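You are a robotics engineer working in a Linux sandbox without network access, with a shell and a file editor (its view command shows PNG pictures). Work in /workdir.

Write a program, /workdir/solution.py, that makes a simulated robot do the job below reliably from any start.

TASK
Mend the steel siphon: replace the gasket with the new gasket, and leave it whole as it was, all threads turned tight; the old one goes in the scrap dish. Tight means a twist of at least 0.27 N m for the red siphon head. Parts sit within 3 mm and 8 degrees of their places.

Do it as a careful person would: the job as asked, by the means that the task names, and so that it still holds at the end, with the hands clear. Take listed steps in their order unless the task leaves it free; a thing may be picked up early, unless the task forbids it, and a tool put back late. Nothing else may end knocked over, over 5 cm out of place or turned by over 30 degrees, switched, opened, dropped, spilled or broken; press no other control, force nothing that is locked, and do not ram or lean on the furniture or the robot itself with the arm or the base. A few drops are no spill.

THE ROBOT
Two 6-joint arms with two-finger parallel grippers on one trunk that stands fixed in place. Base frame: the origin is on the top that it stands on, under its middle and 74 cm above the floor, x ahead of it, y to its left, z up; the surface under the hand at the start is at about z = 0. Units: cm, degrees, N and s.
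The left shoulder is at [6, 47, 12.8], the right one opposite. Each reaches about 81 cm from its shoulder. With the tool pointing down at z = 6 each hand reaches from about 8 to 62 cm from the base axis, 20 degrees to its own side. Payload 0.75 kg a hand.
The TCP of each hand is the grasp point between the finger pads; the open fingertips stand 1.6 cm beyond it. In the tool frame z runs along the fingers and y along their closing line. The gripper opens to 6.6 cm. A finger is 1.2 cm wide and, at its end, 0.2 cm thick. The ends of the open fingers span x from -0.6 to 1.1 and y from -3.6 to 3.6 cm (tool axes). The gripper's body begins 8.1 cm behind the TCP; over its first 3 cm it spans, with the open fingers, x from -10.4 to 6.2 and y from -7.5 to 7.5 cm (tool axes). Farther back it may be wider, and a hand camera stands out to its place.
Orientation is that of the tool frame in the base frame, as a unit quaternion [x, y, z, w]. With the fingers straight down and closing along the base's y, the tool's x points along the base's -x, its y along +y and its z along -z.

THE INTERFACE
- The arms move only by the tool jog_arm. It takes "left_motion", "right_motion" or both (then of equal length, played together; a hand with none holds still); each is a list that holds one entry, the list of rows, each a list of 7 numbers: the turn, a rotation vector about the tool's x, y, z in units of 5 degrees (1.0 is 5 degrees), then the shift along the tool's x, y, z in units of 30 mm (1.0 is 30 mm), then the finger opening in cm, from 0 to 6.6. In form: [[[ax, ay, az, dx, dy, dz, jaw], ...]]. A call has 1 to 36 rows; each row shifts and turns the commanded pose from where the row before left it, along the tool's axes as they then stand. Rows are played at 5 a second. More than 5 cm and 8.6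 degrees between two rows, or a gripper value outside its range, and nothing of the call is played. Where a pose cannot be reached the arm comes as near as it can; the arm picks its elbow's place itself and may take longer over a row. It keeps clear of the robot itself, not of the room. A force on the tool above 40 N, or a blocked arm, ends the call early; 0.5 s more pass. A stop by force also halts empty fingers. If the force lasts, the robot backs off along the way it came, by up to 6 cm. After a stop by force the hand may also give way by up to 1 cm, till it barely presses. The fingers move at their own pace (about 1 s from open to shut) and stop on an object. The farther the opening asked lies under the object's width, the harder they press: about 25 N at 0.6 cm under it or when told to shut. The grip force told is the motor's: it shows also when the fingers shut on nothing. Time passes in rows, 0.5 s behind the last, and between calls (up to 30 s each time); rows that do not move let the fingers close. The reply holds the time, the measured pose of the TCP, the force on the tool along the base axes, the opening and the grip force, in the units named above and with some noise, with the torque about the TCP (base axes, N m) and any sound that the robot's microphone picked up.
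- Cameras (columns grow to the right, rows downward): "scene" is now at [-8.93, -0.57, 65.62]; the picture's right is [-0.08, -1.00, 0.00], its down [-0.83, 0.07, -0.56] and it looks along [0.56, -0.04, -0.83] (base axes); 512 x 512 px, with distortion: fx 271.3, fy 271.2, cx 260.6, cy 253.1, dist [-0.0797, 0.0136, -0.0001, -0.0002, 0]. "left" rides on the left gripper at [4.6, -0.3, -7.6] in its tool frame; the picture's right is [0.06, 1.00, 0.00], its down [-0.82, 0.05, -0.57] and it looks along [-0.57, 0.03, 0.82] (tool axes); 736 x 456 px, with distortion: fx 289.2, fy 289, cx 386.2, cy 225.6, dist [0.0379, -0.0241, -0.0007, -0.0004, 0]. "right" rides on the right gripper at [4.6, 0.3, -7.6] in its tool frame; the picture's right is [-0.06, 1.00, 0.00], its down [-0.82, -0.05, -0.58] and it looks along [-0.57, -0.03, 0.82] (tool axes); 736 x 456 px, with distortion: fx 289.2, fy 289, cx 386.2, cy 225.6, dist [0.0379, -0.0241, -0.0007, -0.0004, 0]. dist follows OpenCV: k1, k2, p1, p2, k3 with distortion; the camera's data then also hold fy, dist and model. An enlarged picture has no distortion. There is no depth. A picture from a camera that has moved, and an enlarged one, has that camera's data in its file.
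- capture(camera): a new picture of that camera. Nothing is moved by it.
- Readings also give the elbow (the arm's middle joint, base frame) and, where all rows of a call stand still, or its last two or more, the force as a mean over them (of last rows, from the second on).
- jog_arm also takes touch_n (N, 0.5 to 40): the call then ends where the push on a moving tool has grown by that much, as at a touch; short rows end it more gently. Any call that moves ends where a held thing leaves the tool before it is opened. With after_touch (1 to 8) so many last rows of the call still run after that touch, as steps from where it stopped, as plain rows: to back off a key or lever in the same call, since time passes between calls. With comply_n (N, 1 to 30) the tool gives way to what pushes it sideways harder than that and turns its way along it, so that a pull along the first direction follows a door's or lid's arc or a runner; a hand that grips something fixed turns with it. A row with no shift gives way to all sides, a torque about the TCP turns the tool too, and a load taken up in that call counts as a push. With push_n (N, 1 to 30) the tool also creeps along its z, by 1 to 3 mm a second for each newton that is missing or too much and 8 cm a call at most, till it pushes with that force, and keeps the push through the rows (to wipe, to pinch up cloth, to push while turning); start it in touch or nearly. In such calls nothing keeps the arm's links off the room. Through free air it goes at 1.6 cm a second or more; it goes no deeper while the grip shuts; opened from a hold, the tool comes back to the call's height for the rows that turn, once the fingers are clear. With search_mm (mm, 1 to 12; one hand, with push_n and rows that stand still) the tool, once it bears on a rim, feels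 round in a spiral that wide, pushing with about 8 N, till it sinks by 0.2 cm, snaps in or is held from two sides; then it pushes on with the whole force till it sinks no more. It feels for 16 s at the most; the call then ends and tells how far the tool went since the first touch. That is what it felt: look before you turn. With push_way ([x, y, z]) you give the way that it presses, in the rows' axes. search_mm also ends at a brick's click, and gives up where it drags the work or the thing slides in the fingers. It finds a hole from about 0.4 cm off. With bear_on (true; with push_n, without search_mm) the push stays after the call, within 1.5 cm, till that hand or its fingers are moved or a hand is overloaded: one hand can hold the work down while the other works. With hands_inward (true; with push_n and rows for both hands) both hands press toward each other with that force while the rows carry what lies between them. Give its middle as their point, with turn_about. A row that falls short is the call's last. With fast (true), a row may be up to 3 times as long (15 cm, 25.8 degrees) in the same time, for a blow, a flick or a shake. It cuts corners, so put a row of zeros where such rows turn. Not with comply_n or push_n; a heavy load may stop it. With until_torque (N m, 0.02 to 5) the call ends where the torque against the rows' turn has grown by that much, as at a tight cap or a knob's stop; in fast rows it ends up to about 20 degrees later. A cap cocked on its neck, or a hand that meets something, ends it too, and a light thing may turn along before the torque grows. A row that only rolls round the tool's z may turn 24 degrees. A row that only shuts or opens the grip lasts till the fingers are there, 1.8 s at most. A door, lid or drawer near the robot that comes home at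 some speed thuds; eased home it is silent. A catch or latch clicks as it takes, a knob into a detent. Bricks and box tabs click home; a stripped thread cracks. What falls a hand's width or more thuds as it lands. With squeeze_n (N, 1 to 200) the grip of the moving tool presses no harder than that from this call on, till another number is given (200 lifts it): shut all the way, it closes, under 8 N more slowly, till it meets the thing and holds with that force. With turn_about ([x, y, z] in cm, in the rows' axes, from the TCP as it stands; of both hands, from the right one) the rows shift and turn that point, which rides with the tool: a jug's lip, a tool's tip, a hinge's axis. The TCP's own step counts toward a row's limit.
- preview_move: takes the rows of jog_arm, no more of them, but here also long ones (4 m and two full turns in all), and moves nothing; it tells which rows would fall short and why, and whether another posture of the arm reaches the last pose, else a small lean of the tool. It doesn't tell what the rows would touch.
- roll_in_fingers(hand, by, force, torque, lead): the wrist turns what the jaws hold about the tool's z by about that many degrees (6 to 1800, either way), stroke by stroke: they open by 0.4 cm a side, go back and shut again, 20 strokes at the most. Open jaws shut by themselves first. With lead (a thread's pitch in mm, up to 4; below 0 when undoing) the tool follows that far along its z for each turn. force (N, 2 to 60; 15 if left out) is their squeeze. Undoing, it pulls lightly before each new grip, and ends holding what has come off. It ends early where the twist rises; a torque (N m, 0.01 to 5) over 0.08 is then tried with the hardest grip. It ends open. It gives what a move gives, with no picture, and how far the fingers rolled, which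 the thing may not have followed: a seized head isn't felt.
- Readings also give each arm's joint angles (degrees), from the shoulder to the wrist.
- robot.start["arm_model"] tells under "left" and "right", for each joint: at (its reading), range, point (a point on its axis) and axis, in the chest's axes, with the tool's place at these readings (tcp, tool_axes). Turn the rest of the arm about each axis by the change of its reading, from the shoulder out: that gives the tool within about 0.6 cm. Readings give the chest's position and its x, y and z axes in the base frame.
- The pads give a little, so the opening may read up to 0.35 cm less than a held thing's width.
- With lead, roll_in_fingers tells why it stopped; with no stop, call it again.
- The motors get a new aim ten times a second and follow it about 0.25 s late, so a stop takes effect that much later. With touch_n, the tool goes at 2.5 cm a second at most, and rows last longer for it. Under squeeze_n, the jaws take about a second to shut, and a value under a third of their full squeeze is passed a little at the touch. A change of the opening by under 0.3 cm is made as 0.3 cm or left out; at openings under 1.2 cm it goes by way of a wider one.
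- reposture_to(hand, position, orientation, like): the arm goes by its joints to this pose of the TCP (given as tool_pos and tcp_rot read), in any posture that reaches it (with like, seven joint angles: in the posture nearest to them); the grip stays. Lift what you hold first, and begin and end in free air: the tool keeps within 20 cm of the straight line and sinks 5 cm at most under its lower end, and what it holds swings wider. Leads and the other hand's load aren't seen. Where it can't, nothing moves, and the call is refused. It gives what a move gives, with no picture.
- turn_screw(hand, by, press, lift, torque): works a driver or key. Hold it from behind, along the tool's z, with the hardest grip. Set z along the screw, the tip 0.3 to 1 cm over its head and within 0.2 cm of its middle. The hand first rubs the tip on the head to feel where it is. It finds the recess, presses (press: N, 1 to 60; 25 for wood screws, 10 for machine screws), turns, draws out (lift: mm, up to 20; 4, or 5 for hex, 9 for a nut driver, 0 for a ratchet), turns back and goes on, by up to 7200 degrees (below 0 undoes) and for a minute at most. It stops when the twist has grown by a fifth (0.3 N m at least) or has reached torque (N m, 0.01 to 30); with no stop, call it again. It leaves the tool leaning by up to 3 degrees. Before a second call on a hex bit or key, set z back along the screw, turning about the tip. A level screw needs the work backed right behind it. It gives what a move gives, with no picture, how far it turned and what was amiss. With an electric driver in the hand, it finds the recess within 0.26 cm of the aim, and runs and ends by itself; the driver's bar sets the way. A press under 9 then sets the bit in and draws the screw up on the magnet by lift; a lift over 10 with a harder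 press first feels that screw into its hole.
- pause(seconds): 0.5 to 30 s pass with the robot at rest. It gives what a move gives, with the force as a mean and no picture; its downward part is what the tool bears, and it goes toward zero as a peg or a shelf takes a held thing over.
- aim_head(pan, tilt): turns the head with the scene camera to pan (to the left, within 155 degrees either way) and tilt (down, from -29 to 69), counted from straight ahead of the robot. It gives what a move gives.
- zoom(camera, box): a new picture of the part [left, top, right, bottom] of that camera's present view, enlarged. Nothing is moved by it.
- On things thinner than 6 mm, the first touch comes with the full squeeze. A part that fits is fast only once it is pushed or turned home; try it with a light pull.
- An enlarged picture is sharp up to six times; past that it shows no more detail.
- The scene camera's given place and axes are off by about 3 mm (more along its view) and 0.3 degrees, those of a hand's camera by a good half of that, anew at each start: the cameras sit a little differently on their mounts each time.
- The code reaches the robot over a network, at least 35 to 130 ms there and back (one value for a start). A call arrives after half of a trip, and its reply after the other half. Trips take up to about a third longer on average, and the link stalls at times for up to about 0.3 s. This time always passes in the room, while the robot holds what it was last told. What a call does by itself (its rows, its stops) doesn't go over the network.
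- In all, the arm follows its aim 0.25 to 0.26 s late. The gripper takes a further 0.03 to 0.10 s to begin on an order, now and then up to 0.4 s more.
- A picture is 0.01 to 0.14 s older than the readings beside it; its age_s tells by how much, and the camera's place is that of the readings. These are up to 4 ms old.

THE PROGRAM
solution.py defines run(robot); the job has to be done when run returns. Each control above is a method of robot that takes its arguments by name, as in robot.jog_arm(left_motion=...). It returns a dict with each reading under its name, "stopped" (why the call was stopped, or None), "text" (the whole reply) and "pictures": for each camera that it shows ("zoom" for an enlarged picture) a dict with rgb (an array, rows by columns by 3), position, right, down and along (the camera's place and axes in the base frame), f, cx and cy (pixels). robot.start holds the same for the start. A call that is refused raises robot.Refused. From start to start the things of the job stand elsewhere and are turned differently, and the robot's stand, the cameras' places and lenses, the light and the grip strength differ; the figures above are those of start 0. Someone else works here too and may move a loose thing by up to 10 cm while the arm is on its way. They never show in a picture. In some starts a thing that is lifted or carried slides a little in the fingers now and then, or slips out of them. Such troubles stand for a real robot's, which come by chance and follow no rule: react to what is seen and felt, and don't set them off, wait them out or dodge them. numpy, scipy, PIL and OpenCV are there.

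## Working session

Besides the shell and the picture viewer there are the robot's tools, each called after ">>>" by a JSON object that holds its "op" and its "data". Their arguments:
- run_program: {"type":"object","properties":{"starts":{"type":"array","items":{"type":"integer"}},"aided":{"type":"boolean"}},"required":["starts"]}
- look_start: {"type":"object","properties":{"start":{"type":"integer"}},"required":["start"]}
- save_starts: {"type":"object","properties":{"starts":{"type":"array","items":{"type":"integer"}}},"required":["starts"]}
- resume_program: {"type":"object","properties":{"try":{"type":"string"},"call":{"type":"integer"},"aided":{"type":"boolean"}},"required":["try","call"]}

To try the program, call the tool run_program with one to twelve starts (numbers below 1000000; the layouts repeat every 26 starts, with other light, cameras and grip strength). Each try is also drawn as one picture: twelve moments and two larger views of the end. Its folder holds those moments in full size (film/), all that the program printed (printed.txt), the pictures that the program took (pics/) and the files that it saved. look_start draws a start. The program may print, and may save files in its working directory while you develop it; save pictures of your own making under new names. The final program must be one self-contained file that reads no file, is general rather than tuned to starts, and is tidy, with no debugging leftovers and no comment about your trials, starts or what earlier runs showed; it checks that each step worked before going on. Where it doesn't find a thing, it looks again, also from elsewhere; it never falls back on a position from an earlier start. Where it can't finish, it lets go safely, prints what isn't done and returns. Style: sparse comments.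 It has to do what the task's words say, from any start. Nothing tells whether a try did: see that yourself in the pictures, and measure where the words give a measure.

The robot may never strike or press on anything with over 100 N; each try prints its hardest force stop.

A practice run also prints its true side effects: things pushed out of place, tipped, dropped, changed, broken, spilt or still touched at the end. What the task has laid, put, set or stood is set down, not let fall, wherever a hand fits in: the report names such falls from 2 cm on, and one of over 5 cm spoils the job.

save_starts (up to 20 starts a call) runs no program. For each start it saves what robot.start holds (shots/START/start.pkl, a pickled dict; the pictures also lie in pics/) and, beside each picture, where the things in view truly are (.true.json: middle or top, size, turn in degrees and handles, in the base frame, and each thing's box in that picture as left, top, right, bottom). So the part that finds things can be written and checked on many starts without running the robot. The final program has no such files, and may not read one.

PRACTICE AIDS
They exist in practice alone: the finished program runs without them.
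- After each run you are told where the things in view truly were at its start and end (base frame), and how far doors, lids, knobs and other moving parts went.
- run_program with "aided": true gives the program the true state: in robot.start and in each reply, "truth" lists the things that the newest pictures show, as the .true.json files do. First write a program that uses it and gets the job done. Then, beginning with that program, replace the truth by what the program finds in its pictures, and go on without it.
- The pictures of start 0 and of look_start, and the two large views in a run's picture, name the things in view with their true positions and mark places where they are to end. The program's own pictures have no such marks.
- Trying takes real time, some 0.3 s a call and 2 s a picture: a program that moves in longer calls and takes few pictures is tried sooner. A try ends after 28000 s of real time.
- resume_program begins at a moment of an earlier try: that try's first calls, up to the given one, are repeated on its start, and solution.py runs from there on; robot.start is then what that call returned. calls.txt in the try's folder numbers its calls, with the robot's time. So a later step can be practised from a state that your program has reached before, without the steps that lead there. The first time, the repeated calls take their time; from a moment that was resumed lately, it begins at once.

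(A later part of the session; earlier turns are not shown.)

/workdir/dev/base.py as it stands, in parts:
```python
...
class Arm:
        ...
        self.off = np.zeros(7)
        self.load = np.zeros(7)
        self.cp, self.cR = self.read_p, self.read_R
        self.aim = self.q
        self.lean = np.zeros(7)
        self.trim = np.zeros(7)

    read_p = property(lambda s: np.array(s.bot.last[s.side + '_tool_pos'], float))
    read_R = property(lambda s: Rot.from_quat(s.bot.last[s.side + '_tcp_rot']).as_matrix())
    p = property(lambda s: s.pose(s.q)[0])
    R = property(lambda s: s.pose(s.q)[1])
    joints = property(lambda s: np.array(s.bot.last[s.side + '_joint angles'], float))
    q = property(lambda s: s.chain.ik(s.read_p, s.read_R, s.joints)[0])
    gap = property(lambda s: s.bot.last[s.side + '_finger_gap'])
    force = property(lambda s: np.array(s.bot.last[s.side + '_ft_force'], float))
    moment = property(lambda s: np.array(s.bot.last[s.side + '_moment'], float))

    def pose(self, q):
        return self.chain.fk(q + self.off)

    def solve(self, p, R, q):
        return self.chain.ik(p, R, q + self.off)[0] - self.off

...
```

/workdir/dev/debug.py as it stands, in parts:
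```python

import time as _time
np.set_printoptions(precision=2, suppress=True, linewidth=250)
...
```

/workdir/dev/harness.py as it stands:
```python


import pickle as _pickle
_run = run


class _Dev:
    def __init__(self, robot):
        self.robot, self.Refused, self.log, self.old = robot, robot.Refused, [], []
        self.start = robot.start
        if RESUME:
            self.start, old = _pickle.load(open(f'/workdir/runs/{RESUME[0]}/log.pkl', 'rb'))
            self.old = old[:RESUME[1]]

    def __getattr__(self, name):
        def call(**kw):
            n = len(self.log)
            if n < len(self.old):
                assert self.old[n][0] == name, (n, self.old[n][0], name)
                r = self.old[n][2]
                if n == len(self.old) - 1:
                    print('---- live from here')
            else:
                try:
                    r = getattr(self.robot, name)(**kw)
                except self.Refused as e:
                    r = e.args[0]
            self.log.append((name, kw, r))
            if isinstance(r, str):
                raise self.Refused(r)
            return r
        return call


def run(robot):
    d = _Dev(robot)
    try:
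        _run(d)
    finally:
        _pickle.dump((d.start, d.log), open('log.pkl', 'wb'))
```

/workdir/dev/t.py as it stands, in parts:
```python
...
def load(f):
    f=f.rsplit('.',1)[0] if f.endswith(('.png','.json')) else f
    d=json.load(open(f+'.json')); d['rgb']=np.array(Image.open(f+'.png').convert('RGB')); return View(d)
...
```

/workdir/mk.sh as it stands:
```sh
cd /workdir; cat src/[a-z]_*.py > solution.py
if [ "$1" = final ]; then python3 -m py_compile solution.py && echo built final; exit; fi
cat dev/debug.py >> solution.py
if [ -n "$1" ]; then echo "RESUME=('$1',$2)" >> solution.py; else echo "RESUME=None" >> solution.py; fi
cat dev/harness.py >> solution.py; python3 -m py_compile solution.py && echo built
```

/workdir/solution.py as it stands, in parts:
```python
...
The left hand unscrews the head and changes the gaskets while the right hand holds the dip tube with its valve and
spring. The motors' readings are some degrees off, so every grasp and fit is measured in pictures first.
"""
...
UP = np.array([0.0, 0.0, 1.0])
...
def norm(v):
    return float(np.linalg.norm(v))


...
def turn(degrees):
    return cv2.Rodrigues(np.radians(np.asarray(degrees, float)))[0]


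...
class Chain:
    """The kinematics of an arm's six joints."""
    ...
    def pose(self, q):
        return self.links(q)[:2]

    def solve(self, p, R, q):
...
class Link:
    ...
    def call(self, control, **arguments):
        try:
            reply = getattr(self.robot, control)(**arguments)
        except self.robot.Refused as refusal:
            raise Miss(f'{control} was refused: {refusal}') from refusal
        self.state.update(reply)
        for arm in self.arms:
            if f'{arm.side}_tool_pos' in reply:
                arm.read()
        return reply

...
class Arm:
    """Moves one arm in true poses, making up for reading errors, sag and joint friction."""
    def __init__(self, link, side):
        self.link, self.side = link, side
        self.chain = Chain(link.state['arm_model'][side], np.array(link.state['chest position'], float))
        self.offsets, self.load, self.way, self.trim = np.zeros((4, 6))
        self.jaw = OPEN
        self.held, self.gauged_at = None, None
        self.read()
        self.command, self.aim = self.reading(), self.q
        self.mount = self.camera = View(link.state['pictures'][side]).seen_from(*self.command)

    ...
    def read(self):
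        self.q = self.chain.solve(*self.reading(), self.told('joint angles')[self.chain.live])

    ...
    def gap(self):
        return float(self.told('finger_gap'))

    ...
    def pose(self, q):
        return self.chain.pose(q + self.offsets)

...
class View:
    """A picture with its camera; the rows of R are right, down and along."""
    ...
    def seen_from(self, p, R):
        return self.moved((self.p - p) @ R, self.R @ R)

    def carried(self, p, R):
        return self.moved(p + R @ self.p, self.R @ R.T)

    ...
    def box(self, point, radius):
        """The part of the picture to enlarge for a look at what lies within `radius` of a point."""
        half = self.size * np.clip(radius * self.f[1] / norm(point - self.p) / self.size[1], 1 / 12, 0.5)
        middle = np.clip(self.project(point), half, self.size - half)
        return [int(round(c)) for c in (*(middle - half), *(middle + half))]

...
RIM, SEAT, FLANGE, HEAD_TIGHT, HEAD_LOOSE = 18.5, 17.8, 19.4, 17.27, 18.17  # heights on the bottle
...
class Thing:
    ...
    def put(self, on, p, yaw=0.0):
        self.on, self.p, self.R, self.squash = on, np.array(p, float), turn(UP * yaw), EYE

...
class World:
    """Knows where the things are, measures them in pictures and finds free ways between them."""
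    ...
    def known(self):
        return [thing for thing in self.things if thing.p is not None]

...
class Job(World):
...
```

>>> {"op": "run_program", "data": {"starts": [6,19,4,15]}}

```text
start 6: the program crashed; ended at 21 s after 19 calls; force stops 0; side effects: none; picture: runs/028_start6/film.png
truly, at the start (base frame, cm): new gasket middle [10.8, 1.3, 0.8], turned 77.0 degrees; red siphon head middle [20.6, -0.5, 21.1], turned -90.0 degrees; scrap dish top [0.1, -16.2, 0.4], turned -92.0 degrees; leaflet middle [45.3, 31.0, 13.3], turned -100.0 degrees; steel siphon bottle middle [20.6, 0.0, 9.3], turned -90.0 degrees; tube stand middle [25.6, 20.0, 3.8], turned -90.0 degrees
truly, at the end (base frame, cm): new gasket middle [10.8, 1.3, 0.8], turned 77.0 degrees; red siphon head middle [20.6, -0.5, 21.1], turned -90.0 degrees; scrap dish top [0.1, -16.2, 0.4], turned -92.0 degrees; steel siphon bottle middle [20.6, 0.0, 9.3], turned -90.0 degrees; tube stand middle [25.6, 20.0, 3.8], turned -90.0 degrees; scrap dish middle [0.1, -16.2, 1.3], turned -92.0 degrees; leaflet middle [45.3, 31.0, 13.3], turned -100.0 degrees
0 STEP finding the parts 0 21:23:23
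label 181 10 STEP taking the head off 7 21:23:40
Traceback (most recent call last):
  File "solution.py", line 1645, in run
    _run(d)
    ~~~~^^^
  File "solution.py", line 1508, in run
    step()
    ~~~~^^
  File "solution.py", line 1598, in g
    f()
    ~^^
  File "solution.py", line 1241, in take_head_off
    stroke = min(self.seize_head(1, CONE), THREAD - 45 - self.undone)
                 ~~~~~~~~~~~~~~~^^^^^^^^^
  File "solution.py", line 1212, in seize_head
    self.gauge([arm.look()], {head: ON_THREAD}, reach, 0.65, ALL_ROUND)
    ~~~~~~~~~~^^^^^^^^^^^^^^^^^^^^^^^^^^^^^^^^^^^^^^^^^^^^^^^^^^^^^^^^^
  File "solution.py", line 1546, in _g
    print(_N(self), 'gauge' + '*' * (_last['n'] > 1) + ok, round(float(ag), 2), *[nm(o) + _f(c) for o, c in ch.items() if o in sought or o in self.arms or o is self.bottle])
                                                                                          ~~^^^
  File "solution.py", line 1526, in <lambda>
    _f = lambda c: '[' + ' '.join(f'{x:.2f}'.replace('0.', '.', abs(x) < 0.995) if abs(x) > 0.005 else '0' for x in c) + ']'
                         ~~~~~~~~^^^^^^^^^^^^^^^^^^^^^^^^^^^^^^^^^^^^^^^^^^^^^^^^^^^^^^^^^^^^^^^^^^^^^^^^^^^^^^^^^^^^^
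  File "solution.py", line 1526, in <genexpr>
    _f = lambda c: '[' + ' '.join(f'{x:.2f}'.replace('0.', '.', abs(x) < 0.995) if abs(x) > 0.005 else '0' for x in c) + ']'
                                  ~~~~~~~~~~~~~~~~~~^^^^^^^^^^^^^^^^^^^^^^^^^^^
TypeError: 'numpy.bool' object cannot be interpreted as an integer

start 19: the program crashed; ended at 18 s after 16 calls; force stops 0; side effects: none; picture: runs/028_start19/film.png
truly, at the start (base frame, cm): new gasket middle [21.7, 18.1, 0.8], turned -74.0 degrees; red siphon head middle [30.6, 4.5, 21.1], turned -90.0 degrees; scrap dish top [15.9, -10.8, 0.4], turned -81.0 degrees; steel siphon bottle middle [30.6, 5.0, 9.3], turned -90.0 degrees; tube stand middle [35.6, 25.0, 3.8], turned -90.0 degrees
truly, at the end (base frame, cm): new gasket middle [21.7, 18.1, 0.8], turned -74.0 degrees; red siphon head middle [30.6, 4.5, 21.1], turned -90.0 degrees; scrap dish top [15.9, -10.8, 0.4], turned -81.0 degrees; steel siphon bottle middle [30.6, 5.0, 9.3], turned -90.0 degrees; tube stand middle [35.6, 25.0, 3.8], turned -90.0 degrees; scrap dish middle [15.9, -10.8, 1.3], turned -81.0 degrees
0 STEP finding the parts 0 21:23:22
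label -180 10 STEP taking the head off 7 21:23:39
Traceback (most recent call last):
  File "solution.py", line 1645, in run
    _run(d)
    ~~~~^^^
  File "solution.py", line 1508, in run
    step()
    ~~~~^^
  File "solution.py", line 1598, in g
    f()
    ~^^
  File "solution.py", line 1241, in take_head_off
    stroke = min(self.seize_head(1, CONE), THREAD - 45 - self.undone)
                 ~~~~~~~~~~~~~~~^^^^^^^^^
  File "solution.py", line 1212, in seize_head
    self.gauge([arm.look()], {head: ON_THREAD}, reach, 0.65, ALL_ROUND)
    ~~~~~~~~~~^^^^^^^^^^^^^^^^^^^^^^^^^^^^^^^^^^^^^^^^^^^^^^^^^^^^^^^^^
  File "solution.py", line 1546, in _g
    print(_N(self), 'gauge' + '*' * (_last['n'] > 1) + ok, round(float(ag), 2), *[nm(o) + _f(c) for o, c in ch.items() if o in sought or o in self.arms or o is self.bottle])
                                                                                          ~~^^^
  File "solution.py", line 1526, in <lambda>
    _f = lambda c: '[' + ' '.join(f'{x:.2f}'.replace('0.', '.', abs(x) < 0.995) if abs(x) > 0.005 else '0' for x in c) + ']'
                         ~~~~~~~~^^^^^^^^^^^^^^^^^^^^^^^^^^^^^^^^^^^^^^^^^^^^^^^^^^^^^^^^^^^^^^^^^^^^^^^^^^^^^^^^^^^^^
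  File "solution.py", line 1526, in <genexpr>
    _f = lambda c: '[' + ' '.join(f'{x:.2f}'.replace('0.', '.', abs(x) < 0.995) if abs(x) > 0.005 else '0' for x in c) + ']'
                                  ~~~~~~~~~~~~~~~~~~^^^^^^^^^^^^^^^^^^^^^^^^^^^
TypeError: 'numpy.bool' object cannot be interpreted as an integer

start 4: the program crashed; ended at 21 s after 22 calls; force stops 0; side effects: none; picture: runs/028_start4/film.png
truly, at the start (base frame, cm): new gasket middle [29.9, 18.2, 0.8], turned -175.0 degrees; red siphon head middle [20.6, 9.5, 21.1], turned -90.0 degrees; scrap dish top [20.6, -22.8, 0.4], turned -107.0 degrees; tube stand middle [25.6, 30.0, 3.8], turned -90.0 degrees; leaflet middle [46.7, 43.7, 13.3], turned -92.0 degrees; steel siphon bottle middle [20.6, 10.0, 9.3], turned -90.0 degrees; scrap dish middle [20.6, -22.8, 1.3], turned -107.0 degrees
truly, at the end (base frame, cm): new gasket middle [29.9, 18.2, 0.8], turned -175.0 degrees; red siphon head middle [20.6, 9.5, 21.1], turned -90.0 degrees; scrap dish top [20.6, -22.8, 0.4], turned -107.0 degrees; steel siphon bottle middle [20.6, 10.0, 9.3], turned -90.0 degrees; tube stand middle [25.6, 30.0, 3.8], turned -90.0 degrees; scrap dish middle [20.6, -22.8, 1.3], turned -107.0 degrees
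0 STEP finding the parts 0 21:23:22
label -181 13 STEP taking the head off 7 21:23:42
Traceback (most recent call last):
  File "solution.py", line 1645, in run
    _run(d)
    ~~~~^^^
  File "solution.py", line 1508, in run
    step()
    ~~~~^^
  File "solution.py", line 1598, in g
    f()
    ~^^
  File "solution.py", line 1241, in take_head_off
    stroke = min(self.seize_head(1, CONE), THREAD - 45 - self.undone)
                 ~~~~~~~~~~~~~~~^^^^^^^^^
  File "solution.py", line 1212, in seize_head
    self.gauge([arm.look()], {head: ON_THREAD}, reach, 0.65, ALL_ROUND)
    ~~~~~~~~~~^^^^^^^^^^^^^^^^^^^^^^^^^^^^^^^^^^^^^^^^^^^^^^^^^^^^^^^^^
  File "solution.py", line 1546, in _g
    print(_N(self), 'gauge' + '*' * (_last['n'] > 1) + ok, round(float(ag), 2), *[nm(o) + _f(c) for o, c in ch.items() if o in sought or o in self.arms or o is self.bottle])
                                                                                          ~~^^^
  File "solution.py", line 1526, in <lambda>
    _f = lambda c: '[' + ' '.join(f'{x:.2f}'.replace('0.', '.', abs(x) < 0.995) if abs(x) > 0.005 else '0' for x in c) + ']'
                         ~~~~~~~~^^^^^^^^^^^^^^^^^^^^^^^^^^^^^^^^^^^^^^^^^^^^^^^^^^^^^^^^^^^^^^^^^^^^^^^^^^^^^^^^^^^^^
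  File "solution.py", line 1526, in <genexpr>
    _f = lambda c: '[' + ' '.join(f'{x:.2f}'.replace('0.', '.', abs(x) < 0.995) if abs(x) > 0.005 else '0' for x in c) + ']'
                                  ~~~~~~~~~~~~~~~~~~^^^^^^^^^^^^^^^^^^^^^^^^^^^
TypeError: 'numpy.bool' object cannot be interpreted as an integer

start 15: the program crashed; ended at 16 s after 15 calls; force stops 0; side effects: none; picture: runs/028_start15/film.png
truly, at the start (base frame, cm): new gasket middle [5.9, 31.3, 0.8], turned -154.0 degrees; red siphon head middle [25.6, 9.5, 21.1], turned -90.0 degrees; scrap dish top [14.3, -15.7, 0.4], turned -75.0 degrees; tube stand middle [30.6, 30.0, 3.8], turned -90.0 degrees; leaflet middle [50.7, 40.0, 13.3], turned -96.0 degrees; steel siphon bottle middle [25.6, 10.0, 9.3], turned -90.0 degrees
truly, at the end (base frame, cm): new gasket middle [5.9, 31.3, 0.8], turned -154.0 degrees; red siphon head middle [25.6, 9.5, 21.1], turned -90.0 degrees; scrap dish top [14.3, -15.7, 0.4], turned -75.0 degrees; steel siphon bottle middle [25.6, 10.0, 9.3], turned -90.0 degrees; tube stand middle [30.6, 30.0, 3.8], turned -90.0 degrees; scrap dish middle [14.3, -15.7, 1.3], turned -75.0 degrees; leaflet middle [50.7, 40.0, 13.3], turned -96.0 degrees
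0 STEP finding the parts 0 21:23:23
label -182 10 STEP taking the head off 6 21:23:40
Traceback (most recent call last):
  File "solution.py", line 1645, in run
    _run(d)
    ~~~~^^^
  File "solution.py", line 1508, in run
    step()
    ~~~~^^
  File "solution.py", line 1598, in g
    f()
    ~^^
  File "solution.py", line 1241, in take_head_off
    stroke = min(self.seize_head(1, CONE), THREAD - 45 - self.undone)
                 ~~~~~~~~~~~~~~~^^^^^^^^^
  File "solution.py", line 1212, in seize_head
    self.gauge([arm.look()], {head: ON_THREAD}, reach, 0.65, ALL_ROUND)
    ~~~~~~~~~~^^^^^^^^^^^^^^^^^^^^^^^^^^^^^^^^^^^^^^^^^^^^^^^^^^^^^^^^^
  File "solution.py", line 1546, in _g
    print(_N(self), 'gauge' + '*' * (_last['n'] > 1) + ok, round(float(ag), 2), *[nm(o) + _f(c) for o, c in ch.items() if o in sought or o in self.arms or o is self.bottle])
                                                                                          ~~^^^
  File "solution.py", line 1526, in <lambda>
    _f = lambda c: '[' + ' '.join(f'{x:.2f}'.replace('0.', '.', abs(x) < 0.995) if abs(x) > 0.005 else '0' for x in c) + ']'
                         ~~~~~~~~^^^^^^^^^^^^^^^^^^^^^^^^^^^^^^^^^^^^^^^^^^^^^^^^^^^^^^^^^^^^^^^^^^^^^^^^^^^^^^^^^^^^^
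  File "solution.py", line 1526, in <genexpr>
    _f = lambda c: '[' + ' '.join(f'{x:.2f}'.replace('0.', '.', abs(x) < 0.995) if abs(x) > 0.005 else '0' for x in c) + ']'
                                  ~~~~~~~~~~~~~~~~~~^^^^^^^^^^^^^^^^^^^^^^^^^^^
TypeError: 'numpy.bool' object cannot be interpreted as an integer
```

```bash
cd /workdir; sed -i "s/abs(x) < 0.995)/int(abs(x) < 0.995))/" dev/debug.py; cat > dev/mock.py <<'E'
"""Kinematic mock with an ideal 'vision', to exercise the Python paths: python3 dev/mock.py start [fail probability] [seed]"""
import sys,pickle,os,random,json
import numpy as np
start=int(sys.argv[1]); PF=float(sys.argv[2]) if len(sys.argv)>2 else 0; random.seed(int(sys.argv[3]) if len(sys.argv)>3 else 0)
text=open('/workdir/solution.py').read()
cut=text.index('import time as _time') if 'import time as _time' in text else len(text)
ns={}; exec(compile(text[:cut],'solution.py','exec'),ns); globals().update({k:v for k,v in ns.items() if k[0]!='_'})
os.makedirs('/tmp/mock',exist_ok=True); os.chdir('/tmp/mock')
S=pickle.load(open(f'/workdir/shots/{start}/start.pkl','rb'))
J={}
_init=Job.__init__
def init(self,r): _init(self,r); J['j']=self
Job.__init__=init
Arm.lead=lambda s,q: np.zeros(6)
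Arm.calibrate_camera=lambda s: None
real_match=World.match; phase={'real':True}
def match(self,views,things,sought,spreads,reach,*a):
    if phase['real']: return real_match(self,views,things,sought,spreads,reach,*a)
    return {o:np.zeros(6) for o in spreads},(0.2 if random.random()<PF else 0.9)
World.match=match
def label(self): phase['real']=False; return 180.0
World.label_heading=label
_spot=World.spot
def spot(self,thing,view):
    if phase['real']: return _spot(self,thing,view)
    if thing.p is None: thing.put(None,[14+random.random()*3,-3 if thing is self.old else 20,0])
    return random.random()>(0.5 if thing.on else PF)
World.spot=spot
class Rb:
    class Refused(Exception): pass
    start=S; clock=0; n=0
    def __init__(s):
        s.ch={a:Chain(S['arm_model'][a],np.array(S['chest position'],float)) for a in ('left','right')}
        s.cmd={a:(np.array(S[a+'_tool_pos'],float),Rotation.from_quat(S[a+'_tcp_rot']).as_matrix()) for a in s.ch}
        s.q={a:s.ch[a].solve(*s.cmd[a],np.array(S[a+'_joint angles'])[s.ch[a].live]) for a in s.ch}
        s.gap={a:6.6 for a in s.ch}; s.cam={a:View(S['pictures'][a]).seen_from(*s.cmd[a]) for a in s.ch}
    def reply(s,stopped=None):
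        r={'stopped':stopped,'text':'','clock':s.clock}; j=J['j']
        for a,c in s.ch.items():
            p,R=c.pose(s.q[a]); q=np.zeros(7); q[c.live]=s.q[a]
            tw=0.15+max(0,(30-j.undone)*0.014) if j.mark is not None else 0
            r.update({a+'_tool_pos':p,a+'_tcp_rot':Rotation.from_matrix(R).as_quat(),a+'_joint angles':q,a+'_finger_gap':s.gap[a],a+'_moment':[0,0,tw],a+'_gripper_force':0,a+'_ft_force':[0,0,0]})
        return r
    def jog_arm(s,left_motion=None,right_motion=None,**k):
        a='left' if left_motion else 'right'; rows=(left_motion or right_motion)[0]; j=J['j']; arm=j.left if a=='left' else j.right
        assert 1<=len(rows)<=36; s.clock+=0.2*len(rows)+0.6; s.n+=1
        for r in rows:
            lim=3 if k.get('fast') else 1
            assert norm(r[:3])*5<=8.6*lim and norm(r[3:6])*3<=5*lim and 0<=r[6]<=6.6,r
            p,R=s.cmd[a]; p,R=s.cmd[a]=p+R@np.array(r[3:6])*3,R@turn(np.array(r[:3])*5)
            if arm.held:
                floor=arm.held.rest_z if hasattr(arm.held,'rest_z') else 0
                if arm.held is j.tube: floor=FLANGE
                p=p+UP*max(0,floor-(p+R@arm.held.p)[2])
            s.q[a]=s.ch[a].solve(p,R,s.q[a])
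            if norm(s.ch[a].pose(s.q[a])[0]-p)>0.5: print('UNREACHED',a,p)
            if r[6]>0: s.gap[a]=r[6]
            elif s.gap[a]>0.5 and not arm.held and s.prev.get(a,1)>0:
                t=min(j.known(),key=lambda t: norm(t.at+UP*(4 if t is j.head else 1)-p)+99*(t.width==0)); s.gap[a]=t.width if random.random()>PF else 0
            s.prev[a]=r[6]
        if arm.held and random.random()<PF/10: s.gap[a]=0; return s.reply('left the tool')
        if random.random()<PF/30: s.cmd[a]=s.ch[a].pose(s.q[a]); return s.reply('force')
        return s.reply()
    prev={}
    def reposture_to(s,hand,position,orientation,like):
        s.cmd[hand]=np.array(position),Rotation.from_quat(orientation).as_matrix(); s.q[hand]=s.ch[hand].solve(*s.cmd[hand],np.array(like)[s.ch[hand].live]); s.clock+=2
        return s.reply()
    def aim_head(s,**k): return s.reply()
    def pause(s,**k): return s.reply()
    def capture(s,camera,box=None):
        d=dict(S['pictures'][camera])
        if camera!='scene':
            v=s.cam[camera].carried(*s.ch[camera].pose(s.q[camera])); d.update(position=v.p,right=v.R[0],down=v.R[1],along=v.R[2])
        if box is not None: assert 0<=box[0]<box[2]<=d['rgb'].shape[1] and 0<=box[1]<box[3]<=d['rgb'].shape[0],box
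        return {'pictures':{camera:d,'zoom':d}}
    zoom=capture
if cut<len(text): exec(compile('\n'*text[:cut].count('\n')+text[cut:],'solution.py','exec'),ns)
r=Rb(); ns['run'](r); print('clock',round(r.clock),'jogs',r.n)
E
./mk.sh; time python3 dev/mock.py 6 | grep -v gauge | cut -c1-150 | tail -62
```

```text
built
0 STEP finding the parts 0 21:24:25
label 180 7 STEP taking the head off 8 21:24:28
label 180 19 shut head 5.1 0.0 err [0 0 0] [0 0 0]
21 turn 115 undone 115 M 0.57 err [0 0 0] 5.1
label 180 31 shut head 5.1 0.0 err [0 0 0] [0 0 0]
33 turn 180 undone 295 M 0.15 err [0 0 0] 5.1
label 180 43 shut head 5.1 0.0 err [0 0 0] [0 0 0]
45 turn 180 undone 475 M 0.15 err [0 0 0] 5.1
label 180 55 shut head 5.1 0.0 err [0 0 0] [0 0 0]
57 turn 180 undone 655 M 0.15 err [0 0 0] 5.1
label 180 67 shut head 5.1 0.0 err [0 0 0] [0 0 0]
69 turn 180 undone 835 M 0.15 err [0 0 0] 5.1
label 180 79 shut head 5.1 0.0 err [0 0 0] [0 0 0]
81 turn 180 undone 1015 M 0.15 err [0 0 0] 5.1
label 180 91 shut head 5.1 0.0 err [0 0 0] [0 0 0]
93 turn 60 undone 1075 M 0.15 err [0 0 0] 5.1
label 180 103 shut head 5.1 0.0 err [0 0 0] [0 0 0]
105 turn 45 undone 1120 M 0.15 err [0 0 0] 5.1
110 plan left [ 7.5  16.51  2.8 ] [ 87.   4. 127.  -0.  49.  12.] tilt 0 0.1s
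131 STEP lifting the dip tube out 220 21:24:29
143 shut dip tube 3.5 0.0 err [0 0 0] [0 0 0]
148 STEP taking the old gasket out 244 21:24:30
149 plan left [20.75  0.13 20.3 ] [73. 28. 55.  0. 97. -3.] tilt 0 0.1s
158 shut old gasket 3.2 0.0 err [0 0 0] [0 0 0]
166 plan left [10.17 -6.    2.5 ] [ 86.  42.  65.  -0.  73. -95.] tilt 0 0.1s
166 noplan right [10.83 -6.    2.5 ]
166 plan left [ 15.03 -13.45   2.52] [81. 56. 38.  0. 77.  6.] tilt 9 0.1s
166 plan right [ 14.67 -13.5    2.5 ] [  75.   10.  118.   -0.   51. -105.] tilt 0 0.5s
183 STEP fitting the new gasket 286 21:24:31
184 noplan left [11.07  1.72  2.5 ]
184 plan left [10.29  1.4   2.49] [ 88.  31.  85.  -9.  70. -53.] tilt 10 3.1s
193 shut new gasket 3.2 0.0 err [0 0 0] [0 0 0]
194 plan left [20.9   0.1  22.02] [ 72.  37.  36.   2. 114.  12.] tilt 7 0.2s
207 plan left [20.75  0.13 20.5 ] [73. 28. 54.  0. 98. -3.] tilt 0 0.1s
222 STEP putting the dip tube back 335 21:24:36
247 STEP putting the head on 365 21:24:36
248 plan left [ 7.5 16.5  2.8] [ 87.   4. 127.   0.  49.  12.] tilt 0 0.0s
257 shut head 5.1 0.0 err [0 0 0] [0 0 0]
label 180 261 plan left [20.64  0.52 27.4 ] [ 72.  32.  35.   0. 112.  55.] tilt 2 0.1s
279 turn -155 undone 995 M 0.15 err [0 0 0] 5.1
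282 STEP tightening the head 409 21:24:37
label 180 299 shut head 5.1 0.0 err [0 0 0] [0 0 0]
label 180 313 shut head 5.1 0.0 err [0 0 0] [0 0 0]
label 180 327 shut head 5.1 0.0 err [0 0 0] [0 0 0]
label 180 341 shut head 5.1 0.0 err [0 0 0] [0 0 0]
label 180 355 shut head 5.1 0.0 err [0 0 0] [0 0 0]
label 180 369 shut head 5.1 0.0 err [0 0 0] [0 0 0]
70:0.15 60:0.15 50:0.15 40:0.15 30:0.15 20:0.15 10:0.29 6:0.43 2:0.49 -2:0.54 -6:0.60 387 STEP putting the old gasket in the dish 583 21:24:38
389 plan right [ 14.37 -13.67   2.47] [ 84.   8. 124. -20.  45. -97.] tilt 15 0.5s
398 shut old gasket 3.2 0.0 err [0 0 0] [0 0 0]
400 plan right [ -0.53 -15.92   2.87] [111.   9. 122. -17.  56. -59.] tilt 15 0.1s
The gasket is replaced, the head is tight and the old gasket is in the dish.
clock 636 jogs 348
real	0m15.098s
user	0m15.032s
sys	0m0.136s
```

```bash
cd /workdir; for a in "19 0" "4 0" "15 0" "18 0" "0 0.08 1" "1 0.08 2" "2 0.15 3"; do echo "== $a"; python3 dev/mock.py $a 2>&1 | grep -E "While|Not done|UNREACH|Error|File|replaced|clock" | cut -c1-150 | tail -8; done
```

```text
== 19 0
The gasket is replaced, the head is tight and the old gasket is in the dish.
clock 640 jogs 348
== 4 0
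The gasket is replaced, the head is tight and the old gasket is in the dish.
clock 641 jogs 354
== 15 0
The gasket is replaced, the head is tight and the old gasket is in the dish.
clock 633 jogs 348
== 18 0
The gasket is replaced, the head is tight and the old gasket is in the dish.
clock 645 jogs 352
== 0 0.08 1
While taking the head off: the left arm stopped: force.
While taking the old gasket out: the old gasket did not show as expected.
While fitting the new gasket: the new gasket did not show as expected.
399:0.15 334:0.15 284:0.15 While tightening the head: the left arm stopped: force.
While putting the old gasket in the dish: the old gasket did not show as expected.
The gasket is replaced, the head is tight and the old gasket is in the dish.
clock 706 jogs 386
== 1 0.08 2
label 180 While taking the head off: the fingers shut to 0.0 cm, not on the head.
While putting the dip tube back: the dip tube slipped out of the right hand.
The gasket is replaced, the head is tight and the old gasket is in the dish.
clock 673 jogs 363
== 2 0.15 3
While fitting the new gasket: the new gasket slipped out of the left hand.
While fitting the new gasket: the left arm stopped: force.
While putting the old gasket in the dish: the right arm stopped: force.
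While putting the old gasket in the dish: the old gasket did not show as expected.
While putting the old gasket in the dish: the fingers shut to 0.0 cm, not on the old gasket.
While putting the old gasket in the dish: the fingers shut to 0.0 cm, not on the old gasket.
Not done: putting the old gasket in the dish.
clock 698 jogs 372
```

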